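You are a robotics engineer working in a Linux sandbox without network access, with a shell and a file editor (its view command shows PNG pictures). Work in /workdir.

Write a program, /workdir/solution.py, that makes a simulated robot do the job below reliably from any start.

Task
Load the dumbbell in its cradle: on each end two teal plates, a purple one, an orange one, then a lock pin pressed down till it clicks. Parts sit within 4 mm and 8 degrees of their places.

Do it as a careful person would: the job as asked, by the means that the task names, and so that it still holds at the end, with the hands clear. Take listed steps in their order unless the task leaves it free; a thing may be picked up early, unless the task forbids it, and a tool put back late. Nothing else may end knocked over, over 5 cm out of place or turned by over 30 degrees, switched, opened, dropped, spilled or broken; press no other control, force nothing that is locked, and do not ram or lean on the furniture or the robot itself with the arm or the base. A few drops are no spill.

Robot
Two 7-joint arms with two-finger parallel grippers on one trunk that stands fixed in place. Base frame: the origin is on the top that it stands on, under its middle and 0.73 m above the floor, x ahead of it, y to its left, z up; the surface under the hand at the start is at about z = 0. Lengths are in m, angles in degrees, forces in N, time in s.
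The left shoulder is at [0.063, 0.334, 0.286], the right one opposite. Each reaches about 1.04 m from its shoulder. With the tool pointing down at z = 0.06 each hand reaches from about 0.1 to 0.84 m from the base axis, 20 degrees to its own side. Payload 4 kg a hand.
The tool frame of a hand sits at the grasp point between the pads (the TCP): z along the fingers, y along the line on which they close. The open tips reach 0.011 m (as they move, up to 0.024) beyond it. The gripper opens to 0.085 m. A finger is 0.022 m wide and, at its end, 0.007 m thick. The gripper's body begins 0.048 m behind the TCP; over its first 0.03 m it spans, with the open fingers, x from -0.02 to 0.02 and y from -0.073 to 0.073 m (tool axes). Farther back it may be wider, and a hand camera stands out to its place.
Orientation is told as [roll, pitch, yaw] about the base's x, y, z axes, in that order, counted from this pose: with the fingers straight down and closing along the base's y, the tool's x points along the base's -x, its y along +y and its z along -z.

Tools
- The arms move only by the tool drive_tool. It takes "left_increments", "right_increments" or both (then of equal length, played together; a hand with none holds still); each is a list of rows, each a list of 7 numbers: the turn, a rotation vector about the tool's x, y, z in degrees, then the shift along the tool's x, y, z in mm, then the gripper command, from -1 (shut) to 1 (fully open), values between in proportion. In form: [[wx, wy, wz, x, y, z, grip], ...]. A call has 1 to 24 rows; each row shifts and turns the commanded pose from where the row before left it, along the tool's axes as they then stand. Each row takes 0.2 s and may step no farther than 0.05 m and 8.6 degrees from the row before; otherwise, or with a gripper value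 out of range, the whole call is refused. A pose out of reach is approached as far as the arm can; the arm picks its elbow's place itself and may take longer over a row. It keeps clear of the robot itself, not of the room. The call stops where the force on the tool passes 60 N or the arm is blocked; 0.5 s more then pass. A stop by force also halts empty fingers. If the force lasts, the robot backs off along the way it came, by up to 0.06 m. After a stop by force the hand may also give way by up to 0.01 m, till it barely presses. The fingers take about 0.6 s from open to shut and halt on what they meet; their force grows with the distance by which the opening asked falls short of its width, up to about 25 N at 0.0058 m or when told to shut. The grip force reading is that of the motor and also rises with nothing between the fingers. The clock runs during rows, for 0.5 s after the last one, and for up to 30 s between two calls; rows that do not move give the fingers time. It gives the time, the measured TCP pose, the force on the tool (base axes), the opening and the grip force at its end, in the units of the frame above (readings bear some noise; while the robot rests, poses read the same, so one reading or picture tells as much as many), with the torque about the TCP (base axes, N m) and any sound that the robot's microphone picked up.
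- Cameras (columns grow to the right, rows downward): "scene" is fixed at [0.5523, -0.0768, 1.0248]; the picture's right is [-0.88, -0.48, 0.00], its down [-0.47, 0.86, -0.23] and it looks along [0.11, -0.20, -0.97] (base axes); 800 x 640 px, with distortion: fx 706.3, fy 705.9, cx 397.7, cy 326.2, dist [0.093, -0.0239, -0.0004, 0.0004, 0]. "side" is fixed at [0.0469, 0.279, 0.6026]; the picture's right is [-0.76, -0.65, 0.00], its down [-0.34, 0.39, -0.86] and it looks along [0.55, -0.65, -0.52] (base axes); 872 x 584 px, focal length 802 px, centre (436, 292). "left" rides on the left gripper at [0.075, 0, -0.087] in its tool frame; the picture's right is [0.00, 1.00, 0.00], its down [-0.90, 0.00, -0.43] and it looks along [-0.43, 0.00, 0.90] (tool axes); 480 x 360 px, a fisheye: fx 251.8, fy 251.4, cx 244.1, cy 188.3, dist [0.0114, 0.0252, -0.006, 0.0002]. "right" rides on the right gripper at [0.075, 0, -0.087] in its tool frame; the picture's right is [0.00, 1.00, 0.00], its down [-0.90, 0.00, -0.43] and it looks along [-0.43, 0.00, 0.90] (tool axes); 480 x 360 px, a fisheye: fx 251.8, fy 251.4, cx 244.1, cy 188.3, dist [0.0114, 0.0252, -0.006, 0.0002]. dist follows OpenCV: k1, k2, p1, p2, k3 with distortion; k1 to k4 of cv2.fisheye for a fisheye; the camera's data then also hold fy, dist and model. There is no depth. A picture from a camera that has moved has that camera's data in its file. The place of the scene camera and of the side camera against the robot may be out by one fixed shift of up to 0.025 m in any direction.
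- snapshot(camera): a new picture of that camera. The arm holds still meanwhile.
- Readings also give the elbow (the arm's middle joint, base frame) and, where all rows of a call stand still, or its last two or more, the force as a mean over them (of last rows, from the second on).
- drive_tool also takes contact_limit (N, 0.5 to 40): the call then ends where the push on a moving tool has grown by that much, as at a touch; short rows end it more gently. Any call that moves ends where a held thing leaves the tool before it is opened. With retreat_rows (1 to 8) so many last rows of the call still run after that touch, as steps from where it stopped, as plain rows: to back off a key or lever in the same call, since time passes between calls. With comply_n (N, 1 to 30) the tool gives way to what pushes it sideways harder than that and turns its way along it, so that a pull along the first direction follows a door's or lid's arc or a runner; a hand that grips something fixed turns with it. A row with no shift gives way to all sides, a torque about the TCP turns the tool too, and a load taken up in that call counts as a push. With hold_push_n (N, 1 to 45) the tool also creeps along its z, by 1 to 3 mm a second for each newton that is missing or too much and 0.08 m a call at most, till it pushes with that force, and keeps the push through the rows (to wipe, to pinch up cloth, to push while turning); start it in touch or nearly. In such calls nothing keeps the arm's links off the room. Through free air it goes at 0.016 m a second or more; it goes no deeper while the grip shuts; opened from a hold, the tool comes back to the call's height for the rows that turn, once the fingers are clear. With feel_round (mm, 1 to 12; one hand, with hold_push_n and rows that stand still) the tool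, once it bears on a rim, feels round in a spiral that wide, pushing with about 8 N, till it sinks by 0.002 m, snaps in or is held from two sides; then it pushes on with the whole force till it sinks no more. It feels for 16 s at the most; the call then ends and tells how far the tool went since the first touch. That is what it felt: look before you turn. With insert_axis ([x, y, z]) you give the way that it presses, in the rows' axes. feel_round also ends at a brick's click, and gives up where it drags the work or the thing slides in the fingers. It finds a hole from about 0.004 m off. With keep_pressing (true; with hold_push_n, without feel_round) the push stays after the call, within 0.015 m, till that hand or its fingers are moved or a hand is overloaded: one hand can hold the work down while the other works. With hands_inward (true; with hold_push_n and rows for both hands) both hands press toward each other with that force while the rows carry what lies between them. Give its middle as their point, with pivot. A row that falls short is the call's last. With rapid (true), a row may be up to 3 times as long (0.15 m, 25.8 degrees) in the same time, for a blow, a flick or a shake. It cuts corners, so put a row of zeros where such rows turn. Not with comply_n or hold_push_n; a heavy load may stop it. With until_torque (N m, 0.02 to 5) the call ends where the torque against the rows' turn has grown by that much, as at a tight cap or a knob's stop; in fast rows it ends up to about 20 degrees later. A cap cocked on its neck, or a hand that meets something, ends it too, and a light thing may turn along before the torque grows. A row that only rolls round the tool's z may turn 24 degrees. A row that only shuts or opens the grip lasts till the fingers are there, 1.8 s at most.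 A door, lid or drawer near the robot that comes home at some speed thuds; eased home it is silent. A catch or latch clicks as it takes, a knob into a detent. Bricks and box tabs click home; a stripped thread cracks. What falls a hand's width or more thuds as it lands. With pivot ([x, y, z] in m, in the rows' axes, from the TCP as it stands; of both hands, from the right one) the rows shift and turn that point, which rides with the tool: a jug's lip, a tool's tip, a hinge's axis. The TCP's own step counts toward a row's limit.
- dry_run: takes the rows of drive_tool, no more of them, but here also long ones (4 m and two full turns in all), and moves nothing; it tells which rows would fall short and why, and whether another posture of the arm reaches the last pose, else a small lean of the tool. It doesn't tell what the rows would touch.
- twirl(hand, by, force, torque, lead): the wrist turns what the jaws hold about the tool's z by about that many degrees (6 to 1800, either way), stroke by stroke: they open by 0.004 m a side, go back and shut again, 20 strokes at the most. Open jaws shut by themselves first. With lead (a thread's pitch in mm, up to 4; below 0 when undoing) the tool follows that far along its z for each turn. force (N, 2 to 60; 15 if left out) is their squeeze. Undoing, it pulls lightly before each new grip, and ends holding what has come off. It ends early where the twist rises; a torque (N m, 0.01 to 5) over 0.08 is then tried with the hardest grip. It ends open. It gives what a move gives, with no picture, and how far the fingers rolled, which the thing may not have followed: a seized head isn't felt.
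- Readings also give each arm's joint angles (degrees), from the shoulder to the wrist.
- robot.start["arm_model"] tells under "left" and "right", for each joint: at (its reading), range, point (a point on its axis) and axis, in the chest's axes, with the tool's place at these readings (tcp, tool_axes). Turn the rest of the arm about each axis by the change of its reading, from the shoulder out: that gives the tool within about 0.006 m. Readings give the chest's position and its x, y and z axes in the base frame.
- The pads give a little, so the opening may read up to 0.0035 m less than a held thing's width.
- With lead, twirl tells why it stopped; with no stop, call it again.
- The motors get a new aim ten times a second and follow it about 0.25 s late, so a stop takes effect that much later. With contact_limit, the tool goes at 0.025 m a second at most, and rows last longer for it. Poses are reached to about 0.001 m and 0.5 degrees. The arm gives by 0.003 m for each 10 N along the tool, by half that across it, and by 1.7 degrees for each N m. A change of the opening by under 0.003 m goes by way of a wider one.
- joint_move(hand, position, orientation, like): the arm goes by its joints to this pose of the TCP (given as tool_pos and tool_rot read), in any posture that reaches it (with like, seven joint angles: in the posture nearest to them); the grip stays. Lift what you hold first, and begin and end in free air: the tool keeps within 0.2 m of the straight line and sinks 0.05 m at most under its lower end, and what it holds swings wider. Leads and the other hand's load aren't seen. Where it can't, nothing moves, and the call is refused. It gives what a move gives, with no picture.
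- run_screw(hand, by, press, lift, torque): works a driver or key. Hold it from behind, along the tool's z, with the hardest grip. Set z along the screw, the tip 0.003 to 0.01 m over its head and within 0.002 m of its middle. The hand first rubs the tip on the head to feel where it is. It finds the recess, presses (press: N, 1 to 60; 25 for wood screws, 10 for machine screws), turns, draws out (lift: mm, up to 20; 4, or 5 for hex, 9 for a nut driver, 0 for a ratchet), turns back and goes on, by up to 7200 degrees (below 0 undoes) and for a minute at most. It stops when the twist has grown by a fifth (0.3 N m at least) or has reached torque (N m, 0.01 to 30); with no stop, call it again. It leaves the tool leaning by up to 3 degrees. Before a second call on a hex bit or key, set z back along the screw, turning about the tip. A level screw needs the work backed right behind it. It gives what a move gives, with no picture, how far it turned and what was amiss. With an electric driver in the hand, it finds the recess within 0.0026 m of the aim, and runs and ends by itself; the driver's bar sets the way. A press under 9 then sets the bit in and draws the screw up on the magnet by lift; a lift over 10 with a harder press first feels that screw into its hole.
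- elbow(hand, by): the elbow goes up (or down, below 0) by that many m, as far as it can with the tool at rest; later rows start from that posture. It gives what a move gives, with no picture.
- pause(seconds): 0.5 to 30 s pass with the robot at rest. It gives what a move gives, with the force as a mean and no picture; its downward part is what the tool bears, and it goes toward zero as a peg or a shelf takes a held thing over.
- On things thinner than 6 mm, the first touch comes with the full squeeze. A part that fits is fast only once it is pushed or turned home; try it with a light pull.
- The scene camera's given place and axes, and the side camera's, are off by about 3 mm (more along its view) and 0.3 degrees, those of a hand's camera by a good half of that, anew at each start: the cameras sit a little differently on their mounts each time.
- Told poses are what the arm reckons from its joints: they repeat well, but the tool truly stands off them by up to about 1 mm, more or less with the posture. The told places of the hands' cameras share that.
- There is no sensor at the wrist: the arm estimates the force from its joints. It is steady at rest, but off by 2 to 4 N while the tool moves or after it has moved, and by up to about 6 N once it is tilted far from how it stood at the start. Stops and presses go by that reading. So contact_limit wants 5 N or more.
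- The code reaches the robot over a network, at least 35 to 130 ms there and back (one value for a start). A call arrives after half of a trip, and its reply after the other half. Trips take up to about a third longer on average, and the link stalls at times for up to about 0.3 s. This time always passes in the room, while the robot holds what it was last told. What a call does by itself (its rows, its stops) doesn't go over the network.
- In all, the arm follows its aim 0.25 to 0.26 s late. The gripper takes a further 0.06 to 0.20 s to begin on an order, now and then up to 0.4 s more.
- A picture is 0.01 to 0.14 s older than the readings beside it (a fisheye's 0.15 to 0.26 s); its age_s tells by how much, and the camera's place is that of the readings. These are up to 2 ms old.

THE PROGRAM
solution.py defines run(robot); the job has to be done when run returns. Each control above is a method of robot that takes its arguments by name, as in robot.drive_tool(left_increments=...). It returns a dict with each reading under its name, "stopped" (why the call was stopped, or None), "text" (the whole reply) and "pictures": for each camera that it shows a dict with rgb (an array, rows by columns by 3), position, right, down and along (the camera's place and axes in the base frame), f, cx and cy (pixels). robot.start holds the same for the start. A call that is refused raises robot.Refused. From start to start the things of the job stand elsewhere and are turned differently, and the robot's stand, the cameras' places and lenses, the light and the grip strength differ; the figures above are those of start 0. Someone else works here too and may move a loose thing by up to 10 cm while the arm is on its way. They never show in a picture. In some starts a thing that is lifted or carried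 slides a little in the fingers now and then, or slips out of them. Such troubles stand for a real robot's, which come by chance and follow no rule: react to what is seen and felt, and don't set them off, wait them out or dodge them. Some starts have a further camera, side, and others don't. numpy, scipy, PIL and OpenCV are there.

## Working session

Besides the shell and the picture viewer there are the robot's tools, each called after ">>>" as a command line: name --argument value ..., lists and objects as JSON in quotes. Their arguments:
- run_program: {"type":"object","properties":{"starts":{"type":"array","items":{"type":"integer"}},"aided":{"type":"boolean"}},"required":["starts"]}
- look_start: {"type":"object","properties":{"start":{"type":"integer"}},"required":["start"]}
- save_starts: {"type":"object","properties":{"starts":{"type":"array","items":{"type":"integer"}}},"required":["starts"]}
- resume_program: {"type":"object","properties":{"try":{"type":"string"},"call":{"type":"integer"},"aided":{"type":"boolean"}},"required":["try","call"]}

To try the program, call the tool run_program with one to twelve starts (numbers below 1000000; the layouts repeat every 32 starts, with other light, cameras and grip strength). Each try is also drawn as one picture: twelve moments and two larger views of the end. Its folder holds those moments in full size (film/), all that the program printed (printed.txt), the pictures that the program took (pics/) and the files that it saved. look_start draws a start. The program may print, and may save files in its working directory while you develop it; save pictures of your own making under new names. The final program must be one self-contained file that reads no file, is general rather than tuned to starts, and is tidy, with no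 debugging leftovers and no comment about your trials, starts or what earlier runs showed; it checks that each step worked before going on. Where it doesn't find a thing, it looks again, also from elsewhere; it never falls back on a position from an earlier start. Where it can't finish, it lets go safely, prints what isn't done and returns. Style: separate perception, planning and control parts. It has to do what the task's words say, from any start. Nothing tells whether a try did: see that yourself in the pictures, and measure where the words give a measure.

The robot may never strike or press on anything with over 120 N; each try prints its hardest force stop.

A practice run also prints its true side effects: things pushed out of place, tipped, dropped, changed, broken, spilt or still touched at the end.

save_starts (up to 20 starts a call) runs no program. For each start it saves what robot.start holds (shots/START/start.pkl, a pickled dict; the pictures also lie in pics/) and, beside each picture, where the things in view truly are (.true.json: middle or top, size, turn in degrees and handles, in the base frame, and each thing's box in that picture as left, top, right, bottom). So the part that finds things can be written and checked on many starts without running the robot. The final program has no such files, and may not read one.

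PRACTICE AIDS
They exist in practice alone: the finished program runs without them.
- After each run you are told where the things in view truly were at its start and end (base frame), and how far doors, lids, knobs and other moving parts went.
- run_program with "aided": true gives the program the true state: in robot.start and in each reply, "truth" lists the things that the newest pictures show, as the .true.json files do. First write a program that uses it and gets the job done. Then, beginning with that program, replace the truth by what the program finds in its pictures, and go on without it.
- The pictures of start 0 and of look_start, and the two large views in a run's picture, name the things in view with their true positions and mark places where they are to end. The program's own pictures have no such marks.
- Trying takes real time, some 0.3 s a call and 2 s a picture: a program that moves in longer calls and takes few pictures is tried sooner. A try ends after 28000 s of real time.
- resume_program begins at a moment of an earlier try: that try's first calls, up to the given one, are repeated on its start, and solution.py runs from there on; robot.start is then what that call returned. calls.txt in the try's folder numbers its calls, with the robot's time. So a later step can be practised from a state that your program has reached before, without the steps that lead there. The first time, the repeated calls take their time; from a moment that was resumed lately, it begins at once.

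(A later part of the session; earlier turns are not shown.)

```bash
cd /workdir; cat dev/x_flat.py; wc -l src/*.py
```

```text
# ---- experiment: bore pinch on a flat teal plate ----
def _locate(job,plate,where):
    job.worker.look_from([(where*[1,1,0],200,10,0.27)]) or job.worker.look_from([(where*[1,1,0],270,10,0.3)])
    T=[x for x in _SHOTS[-1]['truth'] if x['name']=='large weight plate' and x['centre'][2]<.05]
    x=min(T,key=lambda x:np.linalg.norm(x['centre']-where));flat=abs(wrapped(x['tilt'],180))<5
    if flat: plate.frame=pose(x['centre'],axes_along(Z))
    else:
        job.scene.forget(plate);job._survey();plate=min(job.scene.of('teal'),key=lambda p:np.linalg.norm(p.position-x['centre']))
    return plate,flat
def _work_x(self):
    global BORE_DIP
    self._survey();w,ag,sc,arm=self.worker,self.agenda,self.scene,self.arm;c=sc.one('cradle');R=PLATE_RADIUS['teal']
    plate=max((p for p in sc.of('teal') if p.position[0]<c.position[0]),key=lambda p:p.position[0])
    spots=apply(c.frame,lattice(range(-270,-219,10),range(0,101,10),[44.3]))
    def room(s):
        f=plate.at(pose(s*[1,1,0]+[.05,0,.006],axes_along(Z)));return min(min(o.clearance(f.skin,.06),o.clearance(s[None],.1)-.044) for o in sc.without(plate))
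    spot=max(spots,key=room);_log('SPOT',_mm(spot),room(spot));berth=bench_berth(spun(spot,[X,-X],15))
    def plan(): return next(filter(None,(ag.planner(m).transfer(plate,berth) for m in MARGINS)),None)
    k=int(np.random.default_rng().integers(4));flat=False;t0=self.arm.reply['time_s']
    for trial in range(8):
        if self.arm.reply['time_s']-t0>430: break
        if not flat:
            if np.linalg.norm(plate.position-spot)>.012 or abs(plate.axis[0])<.95: w.perform(plan())
            a=pose(plate.position*[1,1,0]+[-.03,0,.075+finger_reach(0)],downward(180))
            w.travel(shifted(a,.03*Z),0);arm.move(a);arm.move(shifted(a,.032*X),step=4*MM,rest=4);arm.move(shifted(arm.aim,.05*Z))
            plate.frame=pose(plate.position*[1,1,0]+[.05,0,.006],axes_along(Z))
            plate,flat=_locate(self,plate,plate.position)
            if not flat: _log('TRIAL not flat');continue
        BORE_DIP=(3,4,5,6)[(k+trial)%4]*MM;step=plan()
        if step is None: _log('TRIAL noplan');break
        try:
            w.perform(step);_log('TRIAL dip',round(BORE_DIP*1e3),'ok');flat=False
        except Trouble as t:
            _log('TRIAL dip',round(BORE_DIP*1e3),'FAIL z',round(arm.tool[2,3]*1e3),t)
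            w.put_down();plate,flat=_locate(self,plate,plate.position)
    self.agenda.setbacks=99
Job._work=_work_x
MOST_SETBACKS=1
    12 src/00_head.py
   251 src/10_geometry.py
   154 src/20_shapes.py
   273 src/30_pictures.py
   170 src/40_search.py
   306 src/45_scene.py
    89 src/47_dumbbell.py
    93 src/50_reach.py
   229 src/52_grasps.py
   266 src/54_planner.py
   230 src/56_agenda.py
   113 src/60_arm.py
   213 src/70_skills.py
   114 src/80_job.py
  2513 total
```

```bash
cd /workdir; cat src/00_head.py src/10_geometry.py src/20_shapes.py
```

```text
"""Loads the adjustable dumbbell: the bar into its cradle, four plates on each end, two lock pins."""

import dataclasses
import functools
import itertools
from collections import namedtuple

import cv2
import numpy as np
from scipy import linalg, ndimage
from scipy.spatial import ConvexHull
from scipy.spatial.transform import Rotation
# ======================================================================================
# Geometry: poses are 4 x 4 matrices, shapes are lists of convex solids
# ======================================================================================

MM = 0.001
X, Y, Z = np.eye(3)


def unit(v):
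    v = np.asarray(v, float)
    return v / (np.linalg.norm(v, axis=-1, keepdims=True) + 1e-12)


def turn(axis, degrees):
    return Rotation.from_rotvec(unit(axis) * np.radians(degrees)).as_matrix()


def pose(position=(0, 0, 0), axes=None):
    result = np.eye(4)
    result[:3, 3] = position
    if axes is not None:
        result[:3, :3] = axes
    return result


def inverse(frame):
    return pose(-frame[:3, :3].T @ frame[:3, 3], frame[:3, :3].T)


def apply(frame, points):
    return np.asarray(points, float) @ frame[:3, :3].T + frame[:3, 3]


def shifted(frame, offset):
    return pose(frame[:3, 3] + offset, frame[:3, :3])


def turned(frame, axis, degrees, pivot=None):
    """The frame after a turn about an axis through the pivot (its own origin if none)."""
    pivot = frame[:3, 3] if pivot is None else np.asarray(pivot)
    rotation = turn(axis, degrees)
    return pose(pivot + rotation @ (frame[:3, 3] - pivot), rotation @ frame[:3, :3])


def twist_pose(twist):
    """A pose from a shift (m) and a rotation vector (rad)."""
    return pose(twist[:3], Rotation.from_rotvec(twist[3:]).as_matrix())


def pose_twist(frame):
    return np.r_[frame[:3, 3], Rotation.from_matrix(frame[:3, :3]).as_rotvec()]


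def separation(a, b):
    """Distance (m) and angle (degrees) between two poses."""
    twist = pose_twist(inverse(a) @ b)
    return np.linalg.norm(twist[:3]), np.degrees(np.linalg.norm(twist[3:]))


def angle_between(a, b):
    return np.degrees(np.arccos(np.clip((unit(a) * unit(b)).sum(-1), -1, 1)))


def axes_from(z, y):
    """Right-handed axes with this z, and y as near as can be to the given one."""
    z = unit(z)
    y = unit(y - (y @ z) * z)
    return np.column_stack([np.cross(y, z), y, z])


def axes_along(x):
    """Right-handed axes with this x, and z as near to upright as can be."""
    x = unit(x)
    y = unit(np.cross(Z if abs(x[2]) < 0.99 else Y, x))
    return np.column_stack([x, y, np.cross(x, y)])


def heading(degrees):
    return turn(Z, degrees)[:, 0]


def bearing(direction):
    return np.degrees(np.arctan2(direction[1], direction[0]))


def wrapped(degrees, period=360.0):
    return (degrees + period / 2) % period - period / 2


class Solid:
    """A convex body of one material."""

    def __init__(self, corners, material=None):
        self.corners = np.asarray(corners, float)
        self.material = material
        hull = ConvexHull(self.corners)
        planes, face = np.unique(hull.equations.round(7), axis=0, return_inverse=True)
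        face = face.ravel()
        self.normals, self.offsets = planes[:, :3], -planes[:, 3]
        own, slot = np.indices(hull.neighbors.shape).reshape(2, -1)
        other = hull.neighbors[own, slot]
        keep = (own < other) & (face[own] != face[other])
        own, slot, other = own[keep], slot[keep], other[keep]
        self.edge_faces = np.column_stack([face[own], face[other]])
        self.edge_from = self.corners[hull.simplices[own, (slot + 1) % 3]]
        self.edge_to = self.corners[hull.simplices[own, (slot + 2) % 3]]
        self.triangles = self.corners[hull.simplices]
        self.centre = self.corners.mean(0)
        self.radius = np.linalg.norm(self.corners - self.centre, axis=1).max()

    def distance(self, points):
        """A lower bound of the distance to each point; negative inside."""
        return (points @ self.normals.T - self.offsets).max(-1)

    def entry(self, origin, rays):
        """How far each unit ray runs till it meets the solid; infinite where it misses."""
        result = np.full(len(rays), np.inf)
        towards = self.centre - origin
        near = towards @ towards - (rays @ towards) ** 2 < self.radius ** 2
        if near.any():
            slope = rays[near] @ self.normals.T
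            slope[np.abs(slope) < 1e-12] = 1e-12
            reach = (self.offsets - self.normals @ origin) / slope
            enter = np.where(slope < 0, reach, -np.inf).max(1)
            leave = np.where(slope > 0, reach, np.inf).min(1)
            result[near] = np.where((enter < leave) & (enter > 0), enter, np.inf)
        return result

    def _along_edges(self, chosen, spacing):
        start, step = self.edge_from[chosen], self.edge_to[chosen] - self.edge_from[chosen]
        length = np.linalg.norm(step, axis=1)
        ends = np.cumsum(length)
        places = np.arange(spacing / 2, ends[-1] if len(ends) else 0, spacing)
        index = np.searchsorted(ends, places)
        share = 1 - (ends[index] - places) / length[index]
        return start[index] + share[:, None] * step[index], unit(step[index])

    def outline(self, eye, spacing):
        """Points of the outline as seen from the eye, and the outward direction at each."""
        facing = self.normals @ eye > self.offsets
        points, tangents = self._along_edges(np.not_equal(*facing[self.edge_faces.T]), spacing)
        outward = unit(np.cross(tangents, points - eye))
        return points, outward * np.sign(((points - self.centre) * outward).sum(1))[:, None]

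    def skin(self, spacing):
        """Points that cover the surface."""
        points = [self.corners, self._along_edges(slice(None), spacing)[0]]
        for a, b, c in self.triangles:
            count = int(max(np.linalg.norm(b - a), np.linalg.norm(c - a)) / spacing) + 1
            u, v = np.mgrid[1:count, 1:count].reshape(2, -1, 1) / count
            points.append((a + u * (b - a) + v * (c - a))[(u + v < 1)[:, 0]])
        points = np.vstack(points)
        _, first = np.unique(np.floor(points / spacing), axis=0, return_index=True)
        return points[first]


def box(xs, ys, zs, material=None):
    """A box from its ranges in mm."""
    return Solid(np.array(list(itertools.product(xs, ys, zs))) * MM, material)


def prism(xs, section, material=None):
    """A convex (y, z) section drawn out along x; in mm."""
    return Solid(np.array([(x, y, z) for x in xs for y, z in section]) * MM, material)


def lathe(profile, material=None, sides=40):
    """A convex (x, radius) profile turned about the x axis; in mm."""
    angles = np.arange(sides) * 2 * np.pi / sides
    return Solid(np.array([(x, r * np.cos(a), r * np.sin(a))
                           for x, r in profile for a in angles]) * MM, material)


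class Spot:
    """The round mouth of a hole in a solid's surface; in mm."""

    def __init__(self, centre, normal, radius, material):
        self.centre, self.normal = np.array(centre, float) * MM, unit(normal)
        self.radius, self.material = radius * MM, material

    def outline(self, eye, spacing):
        if unit(eye - self.centre) @ self.normal < 0.45:
            return np.empty((0, 3)), np.empty((0, 3))
        count = max(12, int(2 * np.pi * self.radius / spacing))
        angles = np.arange(count) * 2 * np.pi / count
        _, u, v = axes_along(self.normal).T
        outward = np.outer(np.cos(angles), u) + np.outer(np.sin(angles), v)
        points = self.centre + self.radius * outward
        across = unit(np.cross(np.cross(self.normal, outward), points - eye))
        return points, across * np.sign((across * outward).sum(1))[:, None]


class Shape:
    """Solids and the spots on them, in a frame of their own. A bore of some radius may run along x."""

    def __init__(self, solids, spots=(), spacing=4 * MM, bore=-np.inf):
        self.solids, self.spots, self.spacing, self.bore = solids, spots, spacing, bore
        corners = np.vstack([solid.corners for solid in solids])
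        self.low, self.high = corners.min(0), corners.max(0)

    def skin(self):
        return np.vstack([solid.skin(self.spacing) for solid in self.solids])


class Thing:
    """A shape at a pose in the base frame."""

    def __init__(self, kind, shape, frame):
        self.kind, self.shape, self.frame = kind, shape, frame

    @property
    def position(self):
        return self.frame[:3, 3]

    @property
    def axis(self):
        return self.frame[:3, 0]

    def at(self, frame):
        return Thing(self.kind, self.shape, frame)

    @property
    def skin(self):
        return apply(self.frame, self.shape.skin)

    @property
    def bounds(self):
        """The lowest and the highest corner of a box round it, along the base's axes."""
        middle = apply(self.frame, (self.shape.low + self.shape.high) / 2)
        half = np.abs(self.frame[:3, :3]) @ (self.shape.high - self.shape.low) / 2
        return middle - half, middle + half

    def distances(self, points, enough):
        """The distances (negative inside) of those points that may be nearer than `enough`."""
        local = apply(inverse(self.frame), points)
        local = local[((local > self.shape.low - enough) & (local < self.shape.high + enough)).all(1)]
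        if not len(local):
            return np.empty(0)
        nearest = np.min([solid.distance(local) for solid in self.shape.solids], axis=0)
        return np.maximum(nearest, self.shape.bore - np.hypot(local[:, 1], local[:, 2]))

    def clearance(self, points, enough):
        return self.distances(points, enough).min(initial=enough)

    def cast(self, eye, rays):
        """For each ray, how far it runs to this thing and the material that it meets."""
        origin, local = apply(inverse(self.frame), eye), rays @ self.frame[:3, :3]
        depths = np.array([solid.entry(origin, local) for solid in self.shape.solids])
        materials = np.array([solid.material or "" for solid in self.shape.solids])
        return depths.min(0), materials[depths.argmin(0)]
# ======================================================================================
# The shapes of the kit and of the gripper (sizes in mm, named lengths in m)
# ======================================================================================

ENDS = {-1: "near", 1: "far"}
LOADING_ORDER = ("teal", "teal", "purple", "orange")
PLATE_RADIUS = {"teal": 44.3 * MM, "purple": 34.6 * MM, "orange": 27.6 * MM}
PLATE_THICKNESS = {"teal": 11.5 * MM, "purple": 9.9 * MM, "orange": 8.2 * MM}
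BORE_RADIUS = 11 * MM
PLATE_SAG = 1 * MM                              # a plate's middle under the axis of its sleeve
SEAT_HEIGHT = 59 * MM                           # the bar's axis over the bench, in the cradle
COLLAR_FACE, PIN_HOLE, BAR_END = 54 * MM, 105.5 * MM, 123 * MM      # from the bar's middle
SLEEVE_RADIUS, HANDLE_RADIUS, COLLAR_RADIUS, BAR_BLOCK = 10 * MM, 13 * MM, 20 * MM, 28 * MM
PIN_HEAD, PIN_SHAFT, PIN_RADIUS, SHAFT_RADIUS = 16 * MM, 26 * MM, 9 * MM, 2.3 * MM
PIN_RISES = (0, 5 * MM, 17 * MM)                # a pin that is home, on its catch, on the rim of a loose plate
RACK_FLOOR, RACK_BLOCK = 10 * MM, 24 * MM
RACK_SLOTS = (-90, -45, 0, 45)
RACK_HOLE = np.array([90, 0, 38]) * MM
BACKDROP_SLOPE = 0.65


def plate_place(index):
    """How far from the bar's middle the middle of this plate belongs."""
    thicknesses = [PLATE_THICKNESS[colour] for colour in LOADING_ORDER[:index + 1]]
    return COLLAR_FACE + sum(thicknesses) - thicknesses[-1] / 2


def pin_mouth(end):
    """Where a pin enters this end of the bar, in the bar's frame."""
    return np.array([end * PIN_HOLE, 0, SLEEVE_RADIUS])


def mirrored(values, side):
    return [side * value for value in values]


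def plate_shape(colour):
    radius, half, bevel = PLATE_RADIUS[colour] / MM, PLATE_THICKNESS[colour] / MM / 2, 2
    return Shape([lathe([(-half, radius - bevel), (bevel - half, radius),
                         (half - bevel, radius), (half, radius - bevel)], colour)], bore=BORE_RADIUS)


def bar_shape():
    """x runs along the bar; z points out of the faces marked TOP."""
    key = [(-14, 14), (14, 14), (14, -6), (6, -14), (-6, -14), (-14, -6)]
    solids, spots = [lathe([(-32, 13), (32, 13)], "black", 24)], []
    for side in (-1, 1):
        solids += [prism(mirrored((32, 50), side), key, "steel"),
                   lathe([(side * 50, 20), (side * COLLAR_FACE / MM, 20)], "steel", 32),
                   lathe([(side * 54, 10), (side * 120, 10), (side * 122.5, 7.5)], "steel", 24)]
        spots += [Spot((side * PIN_HOLE / MM, 0, up * 9.8), up * Z, 2.9, "hole") for up in (-1, 1)]
    return Shape(solids, spots)


def pin_shape():
    """The origin is the middle of the head; x points to the tip."""
    half, tip = PIN_HEAD / MM / 2, (PIN_HEAD / 2 + PIN_SHAFT) / MM
    return Shape([lathe([(-half, 7.4), (1.4 - half, 8.9), (half, 8.9)], "red", 24),
                  lathe([(half, 2.3), (tip - 2.5, 2.3), (tip, 1.2)], "steel", 12)])


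def notched_post(xs, half_width, floor, seat, top, material):
    """Two cheeks and a sill round the notch that takes one of the bar's blocks."""
    solids = [box(xs, (-half_width, half_width), (floor, seat - 14), material)]
    for side in (-1, 1):
        cheek = [(6.5, seat - 14), (15.5, seat - 5), (half_width, seat - 5), (half_width, seat - 14)]
        horn = [(15.5, seat - 5), (15.5, top - 3), (18, top), (half_width, top), (half_width, seat - 5)]
        solids += [prism(xs, [(side * y, z) for y, z in part], material) for part in (cheek, horn)]
    return solids


def cradle_shape():
    solids = [box((-99, 99), (-54, 54), (0, 12), "black")]
    for side in (-1, 1):
        solids.append(box(mirrored((99, 121), side), (-11.5, 11.5), (0, 4), "black"))
        solids += notched_post(mirrored((34, 48), side), 30, 12, SEAT_HEIGHT / MM, 62, "black")
    return Shape(solids)


def rest_shape():
    solids = [box((-55, 55), (-30, 30), (3, 10), "wood")]
    for side in (-1, 1):
        solids += notched_post(mirrored((34, 48), side), 29, 10, 32, 37, "wood")
    return Shape(solids)


def rack_shape():
    """x points to the block that holds a pin."""
    solids = [box((-110, 110), (-30, 30), (3, 10), "wood"), box((78, 102), (-12, 12), (10, 38), "wood")]
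    for slot in RACK_SLOTS:
        solids += [box((slot + side * 6.5, slot + side * 11), (-27, 27), (10, 19), "wood") for side in (-1, 1)]
    return Shape(solids, [Spot(RACK_HOLE / MM, Z, 3.2, "hole")])


SHAPES = {"bar": bar_shape(), "pin": pin_shape(), "cradle": cradle_shape(), "rest": rest_shape(),
          "rack": rack_shape(), **{colour: plate_shape(colour) for colour in PLATE_RADIUS}}
BENCH = Thing("bench", Shape([box((-2000, 2000), (-2000, 2000), (-400, 0))]), pose())


@functools.lru_cache(maxsize=None)
def backdrop_shape(cut_mm):
    """The room behind a line on the bench, in which the leaflet leans back. Its toe may be cut off."""
    top, back = max(270 * BACKDROP_SLOPE, cut_mm), cut_mm + 360
    return Shape([prism((-350, 350), [(-cut_mm, 0), (-cut_mm, min(cut_mm / BACKDROP_SLOPE, 270)),
                                      (-top, 270), (-back, 270), (-back, 0)])])


def make(kind, frame):
    return Thing(kind, SHAPES[kind], frame)


def name_of(thing):
    return f"{thing.kind} plate" if thing.kind in PLATE_RADIUS else thing.kind


def finger_reach(gap):
    """How far the finger tips stand beyond the TCP at this opening."""
    return np.sqrt(0.0575 ** 2 - (gap / 2 - 0.0055) ** 2) - 0.033


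@functools.lru_cache(maxsize=None)
def gripper_shape(gap_mm):
    """The fingers, their links and the gripper's body in the tool frame."""
    h, tip = gap_mm / 2, finger_reach(gap_mm * MM) / MM
    crank = (62 - 5 * (1 - gap_mm / 85) ** 2, -89.5 + 24 * (1 - gap_mm / 85))

    def link(width, side, *joints):
        angles = np.arange(8) * np.pi / 4
        return prism((-width, width), [(side * (y + 6.5 * np.cos(a)), z + 6.5 * np.sin(a))
                                       for y, z in joints for a in angles])

    solids = []
    for side in (-1, 1):
        solids += [box((-11, 11), mirrored((h, h + 7.5), side), (tip - 38, tip), "black"),
                   prism((-7.5, 7.5), [(side * (h + y), tip + z) for y, z in
                                       ((7, -1), (13, -4), (14.5, -40), (7, -40))]),
                   link(13.5, side, (h + 7.7, tip - 44.5), (h + 25.7, tip - 51)),
                   link(19.5, side, (h + 7.7, tip - 51), (13.2, -77.5)),
                   link(13.5, side, (h + 25.7, tip - 51), crank)]
    body = [box((-20, 20), (-24, 24), (-70, -50)), box((-19, 19), (-43, 43), (-140, -64)),
            box((-30, 30), (-38, 38), (-145, -66))]
    return Shape(solids + body)


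def wrist_shape():
    """The camera, its bracket and the wrist in the tool frame."""
    housing = [(x, y, z) for y in (-23, 23) for x, z in ((54, -95), (96, -75), (112, -108), (70, -128))]
    angles = np.arange(16) * np.pi / 8
    wrist = [(48 * np.cos(a), 48 * np.sin(a), z) for a in angles for z in (-125, -360)]
    bracket = box((30, 80), (-12, 12), (-150, -110))
    return Shape([Solid(np.array(housing) * MM), Solid(np.array(wrist) * MM), bracket], spacing=10 * MM)


WRIST = wrist_shape()
```

```bash
cd /workdir; cat src/50_reach.py src/52_grasps.py
```

```text
# ======================================================================================
# Planning, part 1: what the arm can reach
# ======================================================================================

DOWN = np.diag([-1.0, 1.0, -1.0])
FULL_OPENING = 0.085
CAMERA_PLACE = np.array([0.075, 0.0, -0.087])
CAMERA_SIGHT = unit([-0.43, 0.0, 0.90])


def downward(yaw, lean=(0, 0, 0)):
    """Tool axes: fingers down at this yaw, then leant by a rotation vector (degrees)."""
    return Rotation.from_rotvec(lean, degrees=True).as_matrix() @ turn(Z, yaw) @ DOWN


def lean_of(tool):
    return angle_between(-Z, tool[..., :3, 2])


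def viewpoint(target, axes, distance):
    """The tool pose from which the hand's camera has the target in the middle of its picture."""
    return pose(target - axes @ (CAMERA_PLACE + distance * CAMERA_SIGHT), axes)


class Reach:
    """The arm as a shoulder, an elbow that is up and a wrist."""

    def __init__(self, start, hand):
        model = start["arm_model"][hand]
        chest = pose(start["chest position"], np.array(start["chest axes"]).T)
        joints = apply(chest, model["point"])
        self.shoulder = np.r_[joints[0, :2], joints[1, 2]]
        self.upper = np.linalg.norm(joints[3] - joints[1])
        self.fore = np.linalg.norm(joints[5] - joints[3])
        self.hand = np.linalg.norm(apply(chest, model["tcp"]) - joints[5])
        self.limits = np.abs(model["range"]).max(1)
        self.longest = self.upper + self.fore - 9 * MM

    def span(self, tool):
        """From the shoulder to the wrist."""
        return tool[..., :3, 3] - self.hand * tool[..., :3, 2] - self.shoulder

    def effort(self, tools):
        """How awkward each pose is: about 0 with the fingers down at middle range, infinite out of reach."""
        span = self.span(tools)
        length, outward = np.linalg.norm(span, axis=-1, keepdims=True), unit(span)
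        cosine = np.clip((self.upper ** 2 + length ** 2 - self.fore ** 2) / (2 * self.upper * length), -1, 1)
        upper = self.upper * (cosine * outward + np.sqrt(1 - cosine ** 2) * unit(Z - outward[..., 2:] * outward))
        fore, fingers, length = span - upper, tools[..., :3, 2], length[..., 0]
        roll = np.maximum(*(angle_between(np.cross(a, b), tools[..., :3, 1]) for a, b in ((fingers, fore), (span, Z))))
        allowed = ((length < self.longest) & (angle_between(upper, fore) < self.limits[3] - 8)
                   & (angle_between(fore, fingers) < self.limits[5] - 4) & (roll < self.limits[6] - 30))
        effort = ((lean_of(tools) / 25) ** 2 + (np.maximum(length - self.longest + 0.04, 0) / 0.02) ** 2
                  + np.maximum(0.35 - length, 0) / 0.03 + (roll / 130) ** 8 - 0.2 * tools[..., 1, 0])
        return np.where(allowed, effort, np.inf)

    def allows(self, tools):
        return np.isfinite(self.effort(np.asarray(tools))).all()

    def within(self, tool, most=40):
        """The pose, leant as little as it takes to bring it into reach."""
        if self.allows(tool):
            return tool
        span = self.span(tool)
        way = np.sign(np.linalg.norm(span) - 0.7 * self.longest)
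        leant = np.array([turned(tool, np.cross(span, Z), way * lean) for lean in range(most + 1)])
        return leant[np.isfinite(self.effort(leant)).argmax()]

    def backed(self, tool, distance):
        """The pose drawn back along the fingers."""
        return self.within(shifted(tool, -distance * tool[:3, 2]))

    def _lean_and_yaw(self, tool):
        """The inverse of `downward`, with the yaw counted within the last joint's range."""
        lean = unit(np.cross(-Z, tool[:3, 2])) * lean_of(tool)
        level = Rotation.from_rotvec(-lean, degrees=True).as_matrix() @ tool[:3, :3] @ DOWN
        middle = bearing(self.span(tool)) + 180
        return lean, middle + wrapped(bearing(level[:, 0]) - middle)

    def path(self, waypoints, step, swing=8.0):
        """Poses along straight lines, close enough to be rows; the wrist never rolls past its end."""
        poses = []
        for start, end in zip(waypoints, waypoints[1:]):
            (lean0, yaw0), (lean1, yaw1) = self._lean_and_yaw(start), self._lean_and_yaw(end)
            if abs(wrapped(yaw1 - yaw0)) < 20:
                yaw1 = yaw0 + wrapped(yaw1 - yaw0)
            shift = end[:3, 3] - start[:3, 3]
            angle = abs(yaw1 - yaw0) + np.linalg.norm(lean1 - lean0)
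            count = int(np.ceil(max(np.linalg.norm(shift) / step, angle / swing, 1e-9)))
            poses += [pose(start[:3, 3] + share * shift,
                           downward(yaw0 + share * (yaw1 - yaw0), lean0 + share * (lean1 - lean0)))
                      for share in np.arange(1, count + 1) / count]
        return poses
# ======================================================================================
# Planning, part 2: how things are gripped and where they go
# ======================================================================================

FINGER_HALF_WIDTH = 11 * MM
RELEASE_PLAY = 7 * MM
BORE_DIP = 4 * MM                       # deeper in a bore, the slanted edges of a pad wedge the plate off it


@dataclasses.dataclass(eq=False)
class Grasp:
    stance: np.ndarray                  # the tool in the thing's frame as it lies
    hold: np.ndarray                    # the same once the pads have closed
    width: float
    opening: float
    cost: float

    def holding(self, thing, tool):
        """The grasp for the thing as it now sits in the tool."""
        hold = inverse(thing.frame) @ tool
        return dataclasses.replace(self, stance=hold, hold=hold)


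def pinches(thing, centre, closing, approach, width, seats, cost=0.0, settled=None):
    """Grasps whose pads close along one direction while the fingers point along another.

    A seat is: how far (mm) the pads' middle stands beside the centre, how far their tips reach
    past it, and a cost. `settled` is the frame into which the closing pads tip the thing.
    """
    settled = thing.frame if settled is None else settled
    for (side, depth, seat_cost), flip in itertools.product(seats, (1, -1)):
        axes = axes_from(approach, flip * closing)
        tool = pose(centre + axes @ [flip * side * MM, 0, depth * MM - finger_reach(width)], axes)
        stance, hold = inverse(thing.frame) @ tool, inverse(settled) @ tool
        swing = 2 * np.linalg.norm(stance[:3, 3] - hold[:3, 3])
        for play, play_cost in ((15 * MM, 0), (9 * MM, 1)):
            yield Grasp(stance, hold, width, min(width + play + swing, FULL_OPENING), cost + seat_cost + play_cost)


def corner_pinches(thing, centre, closing, lean, width, places, up=Z):
    """Grasps from above, leant about the closing direction, that bring a corner of the pads low.

    A place is: how far (mm) that corner lies under the centre, how far ahead of it, and a cost.
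    """
    up = unit(up - (up @ closing) * closing)
    sine, cosine = np.sin(np.radians(lean)), np.cos(np.radians(lean))
    corner = np.sign(lean) * FINGER_HALF_WIDTH / MM
    seats = [(dip * sine - corner - ahead * cosine, dip * cosine + ahead * sine, cost) for dip, ahead, cost in places]
    return pinches(thing, centre, closing, sine * np.cross(closing, up) - cosine * up, width, seats)


def face_grasps(plate):
    """By the faces, clear of the bore.

    The pads straighten a plate that leans a little, which frees it in its pocket, or tip it to reach it.
    """
    radius, lean = PLATE_RADIUS[plate.kind], 90 - angle_between(plate.axis, Z)
    straightening = lean if abs(lean) < 14 else 0
    seats = [(0, -14.5, 0)] + [(0, overlap - radius / MM, 4) for overlap in (17, 11) if radius / MM - overlap > 17]
    for tip in (0, -5, 5):
        settled = turned(plate.frame, np.cross(Z, plate.axis), straightening + tip, plate.position - radius * Z)
        axis = settled[:3, 0]
        for spin in range(-50, 51, 10):
            yield from pinches(plate, settled[:3, 3], axis, turn(axis, spin) @ -axes_along(axis)[:, 2],
                               PLATE_THICKNESS[plate.kind], seats, abs(tip) / 2, settled)


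def rim_grasps(plate):
    """Across the rim."""
    radius, half = PLATE_RADIUS[plate.kind], PLATE_THICKNESS[plate.kind] / MM / 2
    flat = abs(plate.axis[2]) > 0.95
    places = [(half - 2.7, 0, 9), (half - 1.4, 0, 8)] if flat else [(9, 0, 8)]
    for spin, lean in itertools.product(range(0, 360, 15 if flat else 180), (0, 25, 35, 45)):
        closing = turn(plate.axis, spin) @ axes_along(plate.axis)[:, 1]
        yield from corner_pinches(plate, plate.position, closing, lean, 2 * radius, places)


def bore_grasps(plate):
    """From the rim to the bore, into which one finger dips a corner."""
    radius, half = PLATE_RADIUS[plate.kind], PLATE_THICKNESS[plate.kind] / 2
    dip = BORE_DIP
    inner = np.sqrt(BORE_RADIUS ** 2 - dip ** 2)
    for spin, lean in itertools.product(range(0, 360, 15), (-45, 45)):
        closing = turn(plate.axis, spin) @ axes_along(plate.axis)[:, 1]
        yield from corner_pinches(plate, plate.position + (radius + inner) / 2 * closing, closing, lean,
                                  radius - inner, [((dip - half) / MM, 0, 12)], plate.axis * plate.axis[2])


def plate_grasps(plate):
    if abs(plate.axis[2]) < 0.85:
        yield from face_grasps(plate)
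    if abs(plate.axis[2]) > 0.5:
        yield from bore_grasps(plate)
    if 2 * PLATE_RADIUS[plate.kind] < FULL_OPENING:
        yield from rim_grasps(plate)


def bar_grasps(bar):
    """By the handle, from any side of it, or else by one of the square blocks."""
    seats = [(side, depth, cost + abs(side) / 9) for side in (0, -9, 9, -18, 18)
             for depth, cost in ((16, 0), (11, 0.5), (7.5, 1.5), (5, 3))]
    for spin in range(-65, 66, 5):
        _, across, up = (turn(bar.axis, spin) @ axes_along(bar.axis)).T
        yield from pinches(bar, bar.position, across, -up, 2 * HANDLE_RADIUS, seats)
    for along, quarter in itertools.product((-35, 35, -38, 38), range(4)):
        _, across, up = (turn(bar.axis, 90 * quarter) @ bar.frame[:3, :3]).T
        if up[2] > 0.8:
            yield from pinches(bar, bar.position + along * MM * bar.axis, across, -up, BAR_BLOCK, [(0, 9, 6)])


def upright_pin_grasps(pin):
    """By its head."""
    seats = [(side, depth, cost) for side in (-4.5, 4.5) for depth, cost in ((11, 0), (5.5, 0.5))]
    for yaw, lean in itertools.product(range(0, 180, 15), (0, -7, 7, -15, 15)):
        closing = turn(pin.axis, yaw) @ pin.frame[:3, 1]
        yield from pinches(pin, pin.position, closing, turn(closing, lean) @ pin.axis, 2 * PIN_RADIUS, seats)


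def inverted_pin_grasps(pin):
    """By its shaft, aslant, so that it can be laid down."""
    for yaw in range(0, 360, 15):
        closing = turn(pin.axis, yaw) @ pin.frame[:3, 1]
        yield from pinches(pin, pin.position + 24 * MM * pin.axis, closing, turn(closing, 40) @ -pin.axis,
                           2 * SHAFT_RADIUS, [(side, 4, 0) for side in (-6.5, 6.5)])


def lying_pin_grasps(pin):
    """Lengthwise, or by its head with the corners of the pads."""
    for middle, width, depth, cost in ((PIN_SHAFT / 2, PIN_HEAD + PIN_SHAFT, 6, 2), (0, PIN_HEAD, -4, 5)):
        for spin in (0, -20, 20, -40, 40, -55, 55):
            approach = turn(pin.axis, spin) @ -axes_along(pin.axis)[:, 2]
            yield from pinches(pin, pin.position + middle * pin.axis, pin.axis, approach, width,
                               [(side, depth, cost + abs(side) / 5 + abs(spin) / 10) for side in (0, -5, 5, -8, 8)])
    for roll, lean in itertools.product((0, -15, 15, -30, 30), (-50, -30, -15, 0, 15, 30, 40, 50, 60)):
        closing = turn(pin.axis, roll) @ axes_along(pin.axis)[:, 1]
        places = [(dip, ahead, 6 - dip + abs(ahead) / 3 + abs(roll) / 15) for dip in (6, 3.5) for ahead in (0, -4, 4)]
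        yield from corner_pinches(pin, pin.position, closing, lean, 2 * PIN_RADIUS, places)


def pin_grasps(pin):
    if is_upright(pin):
        return upright_pin_grasps(pin)
    return inverted_pin_grasps(pin) if angle_between(pin.axis, Z) < 30 else lying_pin_grasps(pin)


def rack_grasps(rack):
    """By the block at its end."""
    for lean in (0, -15, 15, -30, 30):
        yield from pinches(rack, apply(rack.frame, RACK_HOLE) - 12 * MM * Z, rack.frame[:3, 1],
                           turn(rack.frame[:3, 1], lean) @ -Z, RACK_BLOCK, [(0, 9, 0), (0, 3, 1)])


def grasps_for(thing):
    return {"bar": bar_grasps, "pin": pin_grasps, "rack": rack_grasps}.get(thing.kind, plate_grasps)(thing)


def rough_grasps_for(thing):
    """A pin's head from any side. That will do to drag the pin, but leaves unknown how it sits."""
    if thing.kind == "pin":
        for yaw, lean in itertools.product(range(0, 360, 15), (0, 20, 35, 50, 60)):
            places = [(dip, ahead, 12 - dip - ahead / 3) for dip in (5, 1) for ahead in (0, -4)]
            yield from corner_pinches(thing, thing.position, heading(yaw), lean, 2 * PIN_RADIUS + 2 * MM, places)


@dataclasses.dataclass(eq=False)
class Berth:
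    """Where a thing goes."""

    host: Thing
    seats: list                         # the frames that will do, in the host's frame
    inward: np.ndarray                  # the way in, in the host's frame
    lead: float                         # how far before its seat the thing is lined up
    slack: float                        # how far short of its seat the hand may plan to let go
    grace: float = MM                   # how much shorter still will do if the way in is blocked
    force: float = 8                    # the push at which it counts as blocked
    pace: float = 3 * MM                # the length of a row on the way in

    def frame(self, seat, short=0.0):
        return self.host.frame @ shifted(seat, -short * self.inward)

    def nudged(self, seat, hold, nudge):
        """The seat moved across the way in (mm): first as a thing can shift between the pads, then crosswise."""
        first = np.cross((seat @ hold)[:3, 1], self.inward)
        first = unit(first) if np.linalg.norm(first) > 0.5 else Z
        return shifted(seat, (nudge[0] * first + nudge[1] * np.cross(first, self.inward)) * MM)

    def resting(self, seat, short):
        """Where a thing comes to rest that is let go short of its seat."""
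        if self.host.kind != "bar":
            return self.frame(seat)
        return shifted(self.frame(seat, short), -PLATE_SAG * abs(self.inward[0]) * Z)


def spun(position, directions, step):
    """Frames at a position with x along each direction, at all spins about it."""
    return [pose(position, turn(direction, spin) @ axes_along(direction))
            for direction in directions for spin in range(0, 360, step)]


def cradle_berth(cradle, rolls=(0,)):
    """The cradle's notches. A bar that is rolled sits higher in them."""
    rise = 7 * MM if any(rolls) else 0
    seats = [pose((SEAT_HEIGHT + rise) * Z, turn(Z, yaw) @ turn(X, roll)) for yaw in (0, 180) for roll in rolls]
    return Berth(cradle, seats, -Z, 28 * MM, 10 * MM - rise / 2)


def sleeve_berth(bar, end, index):
    """A plate's place. Its bore has the play to go on a little askew, which lets the hand reach farther."""
    middle, thickness = plate_place(index), PLATE_THICKNESS[LOADING_ORDER[index]]
    room = BAR_END - middle
    directions = [side * turn(Y, tilt) @ X for tilt in ((0, -3.5) if end > 0 else (0,)) for side in (1, -1)]
    return Berth(bar, spun(end * middle * X, directions, 10), -end * X,
                 room + thickness / 2 + 9 * MM, min(room - thickness / 2 - 3 * MM, 28 * MM), force=15)


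def hole_berth(bar, end):
    """Short of the catch: a push on that would rock the bar and shake the plates loose."""
    rise = 10 * MM
    return Berth(bar, spun(pin_mouth(end) + (PIN_HEAD / 2 + rise) * Z, [-Z], 15), -Z,
                 PIN_SHAFT - rise + 8 * MM, 3 * MM, grace=8 * MM, pace=1.2 * MM)


def block_berth(rack):
    return Berth(rack, spun(RACK_HOLE + PIN_HEAD / 2 * Z, [-Z], 15), -Z,
                 PIN_SHAFT + 8 * MM, 15 * MM, grace=3 * MM, force=6, pace=MM)


def bench_berth(seats):
    return Berth(BENCH, seats, -Z, 25 * MM, 4 * MM)
```

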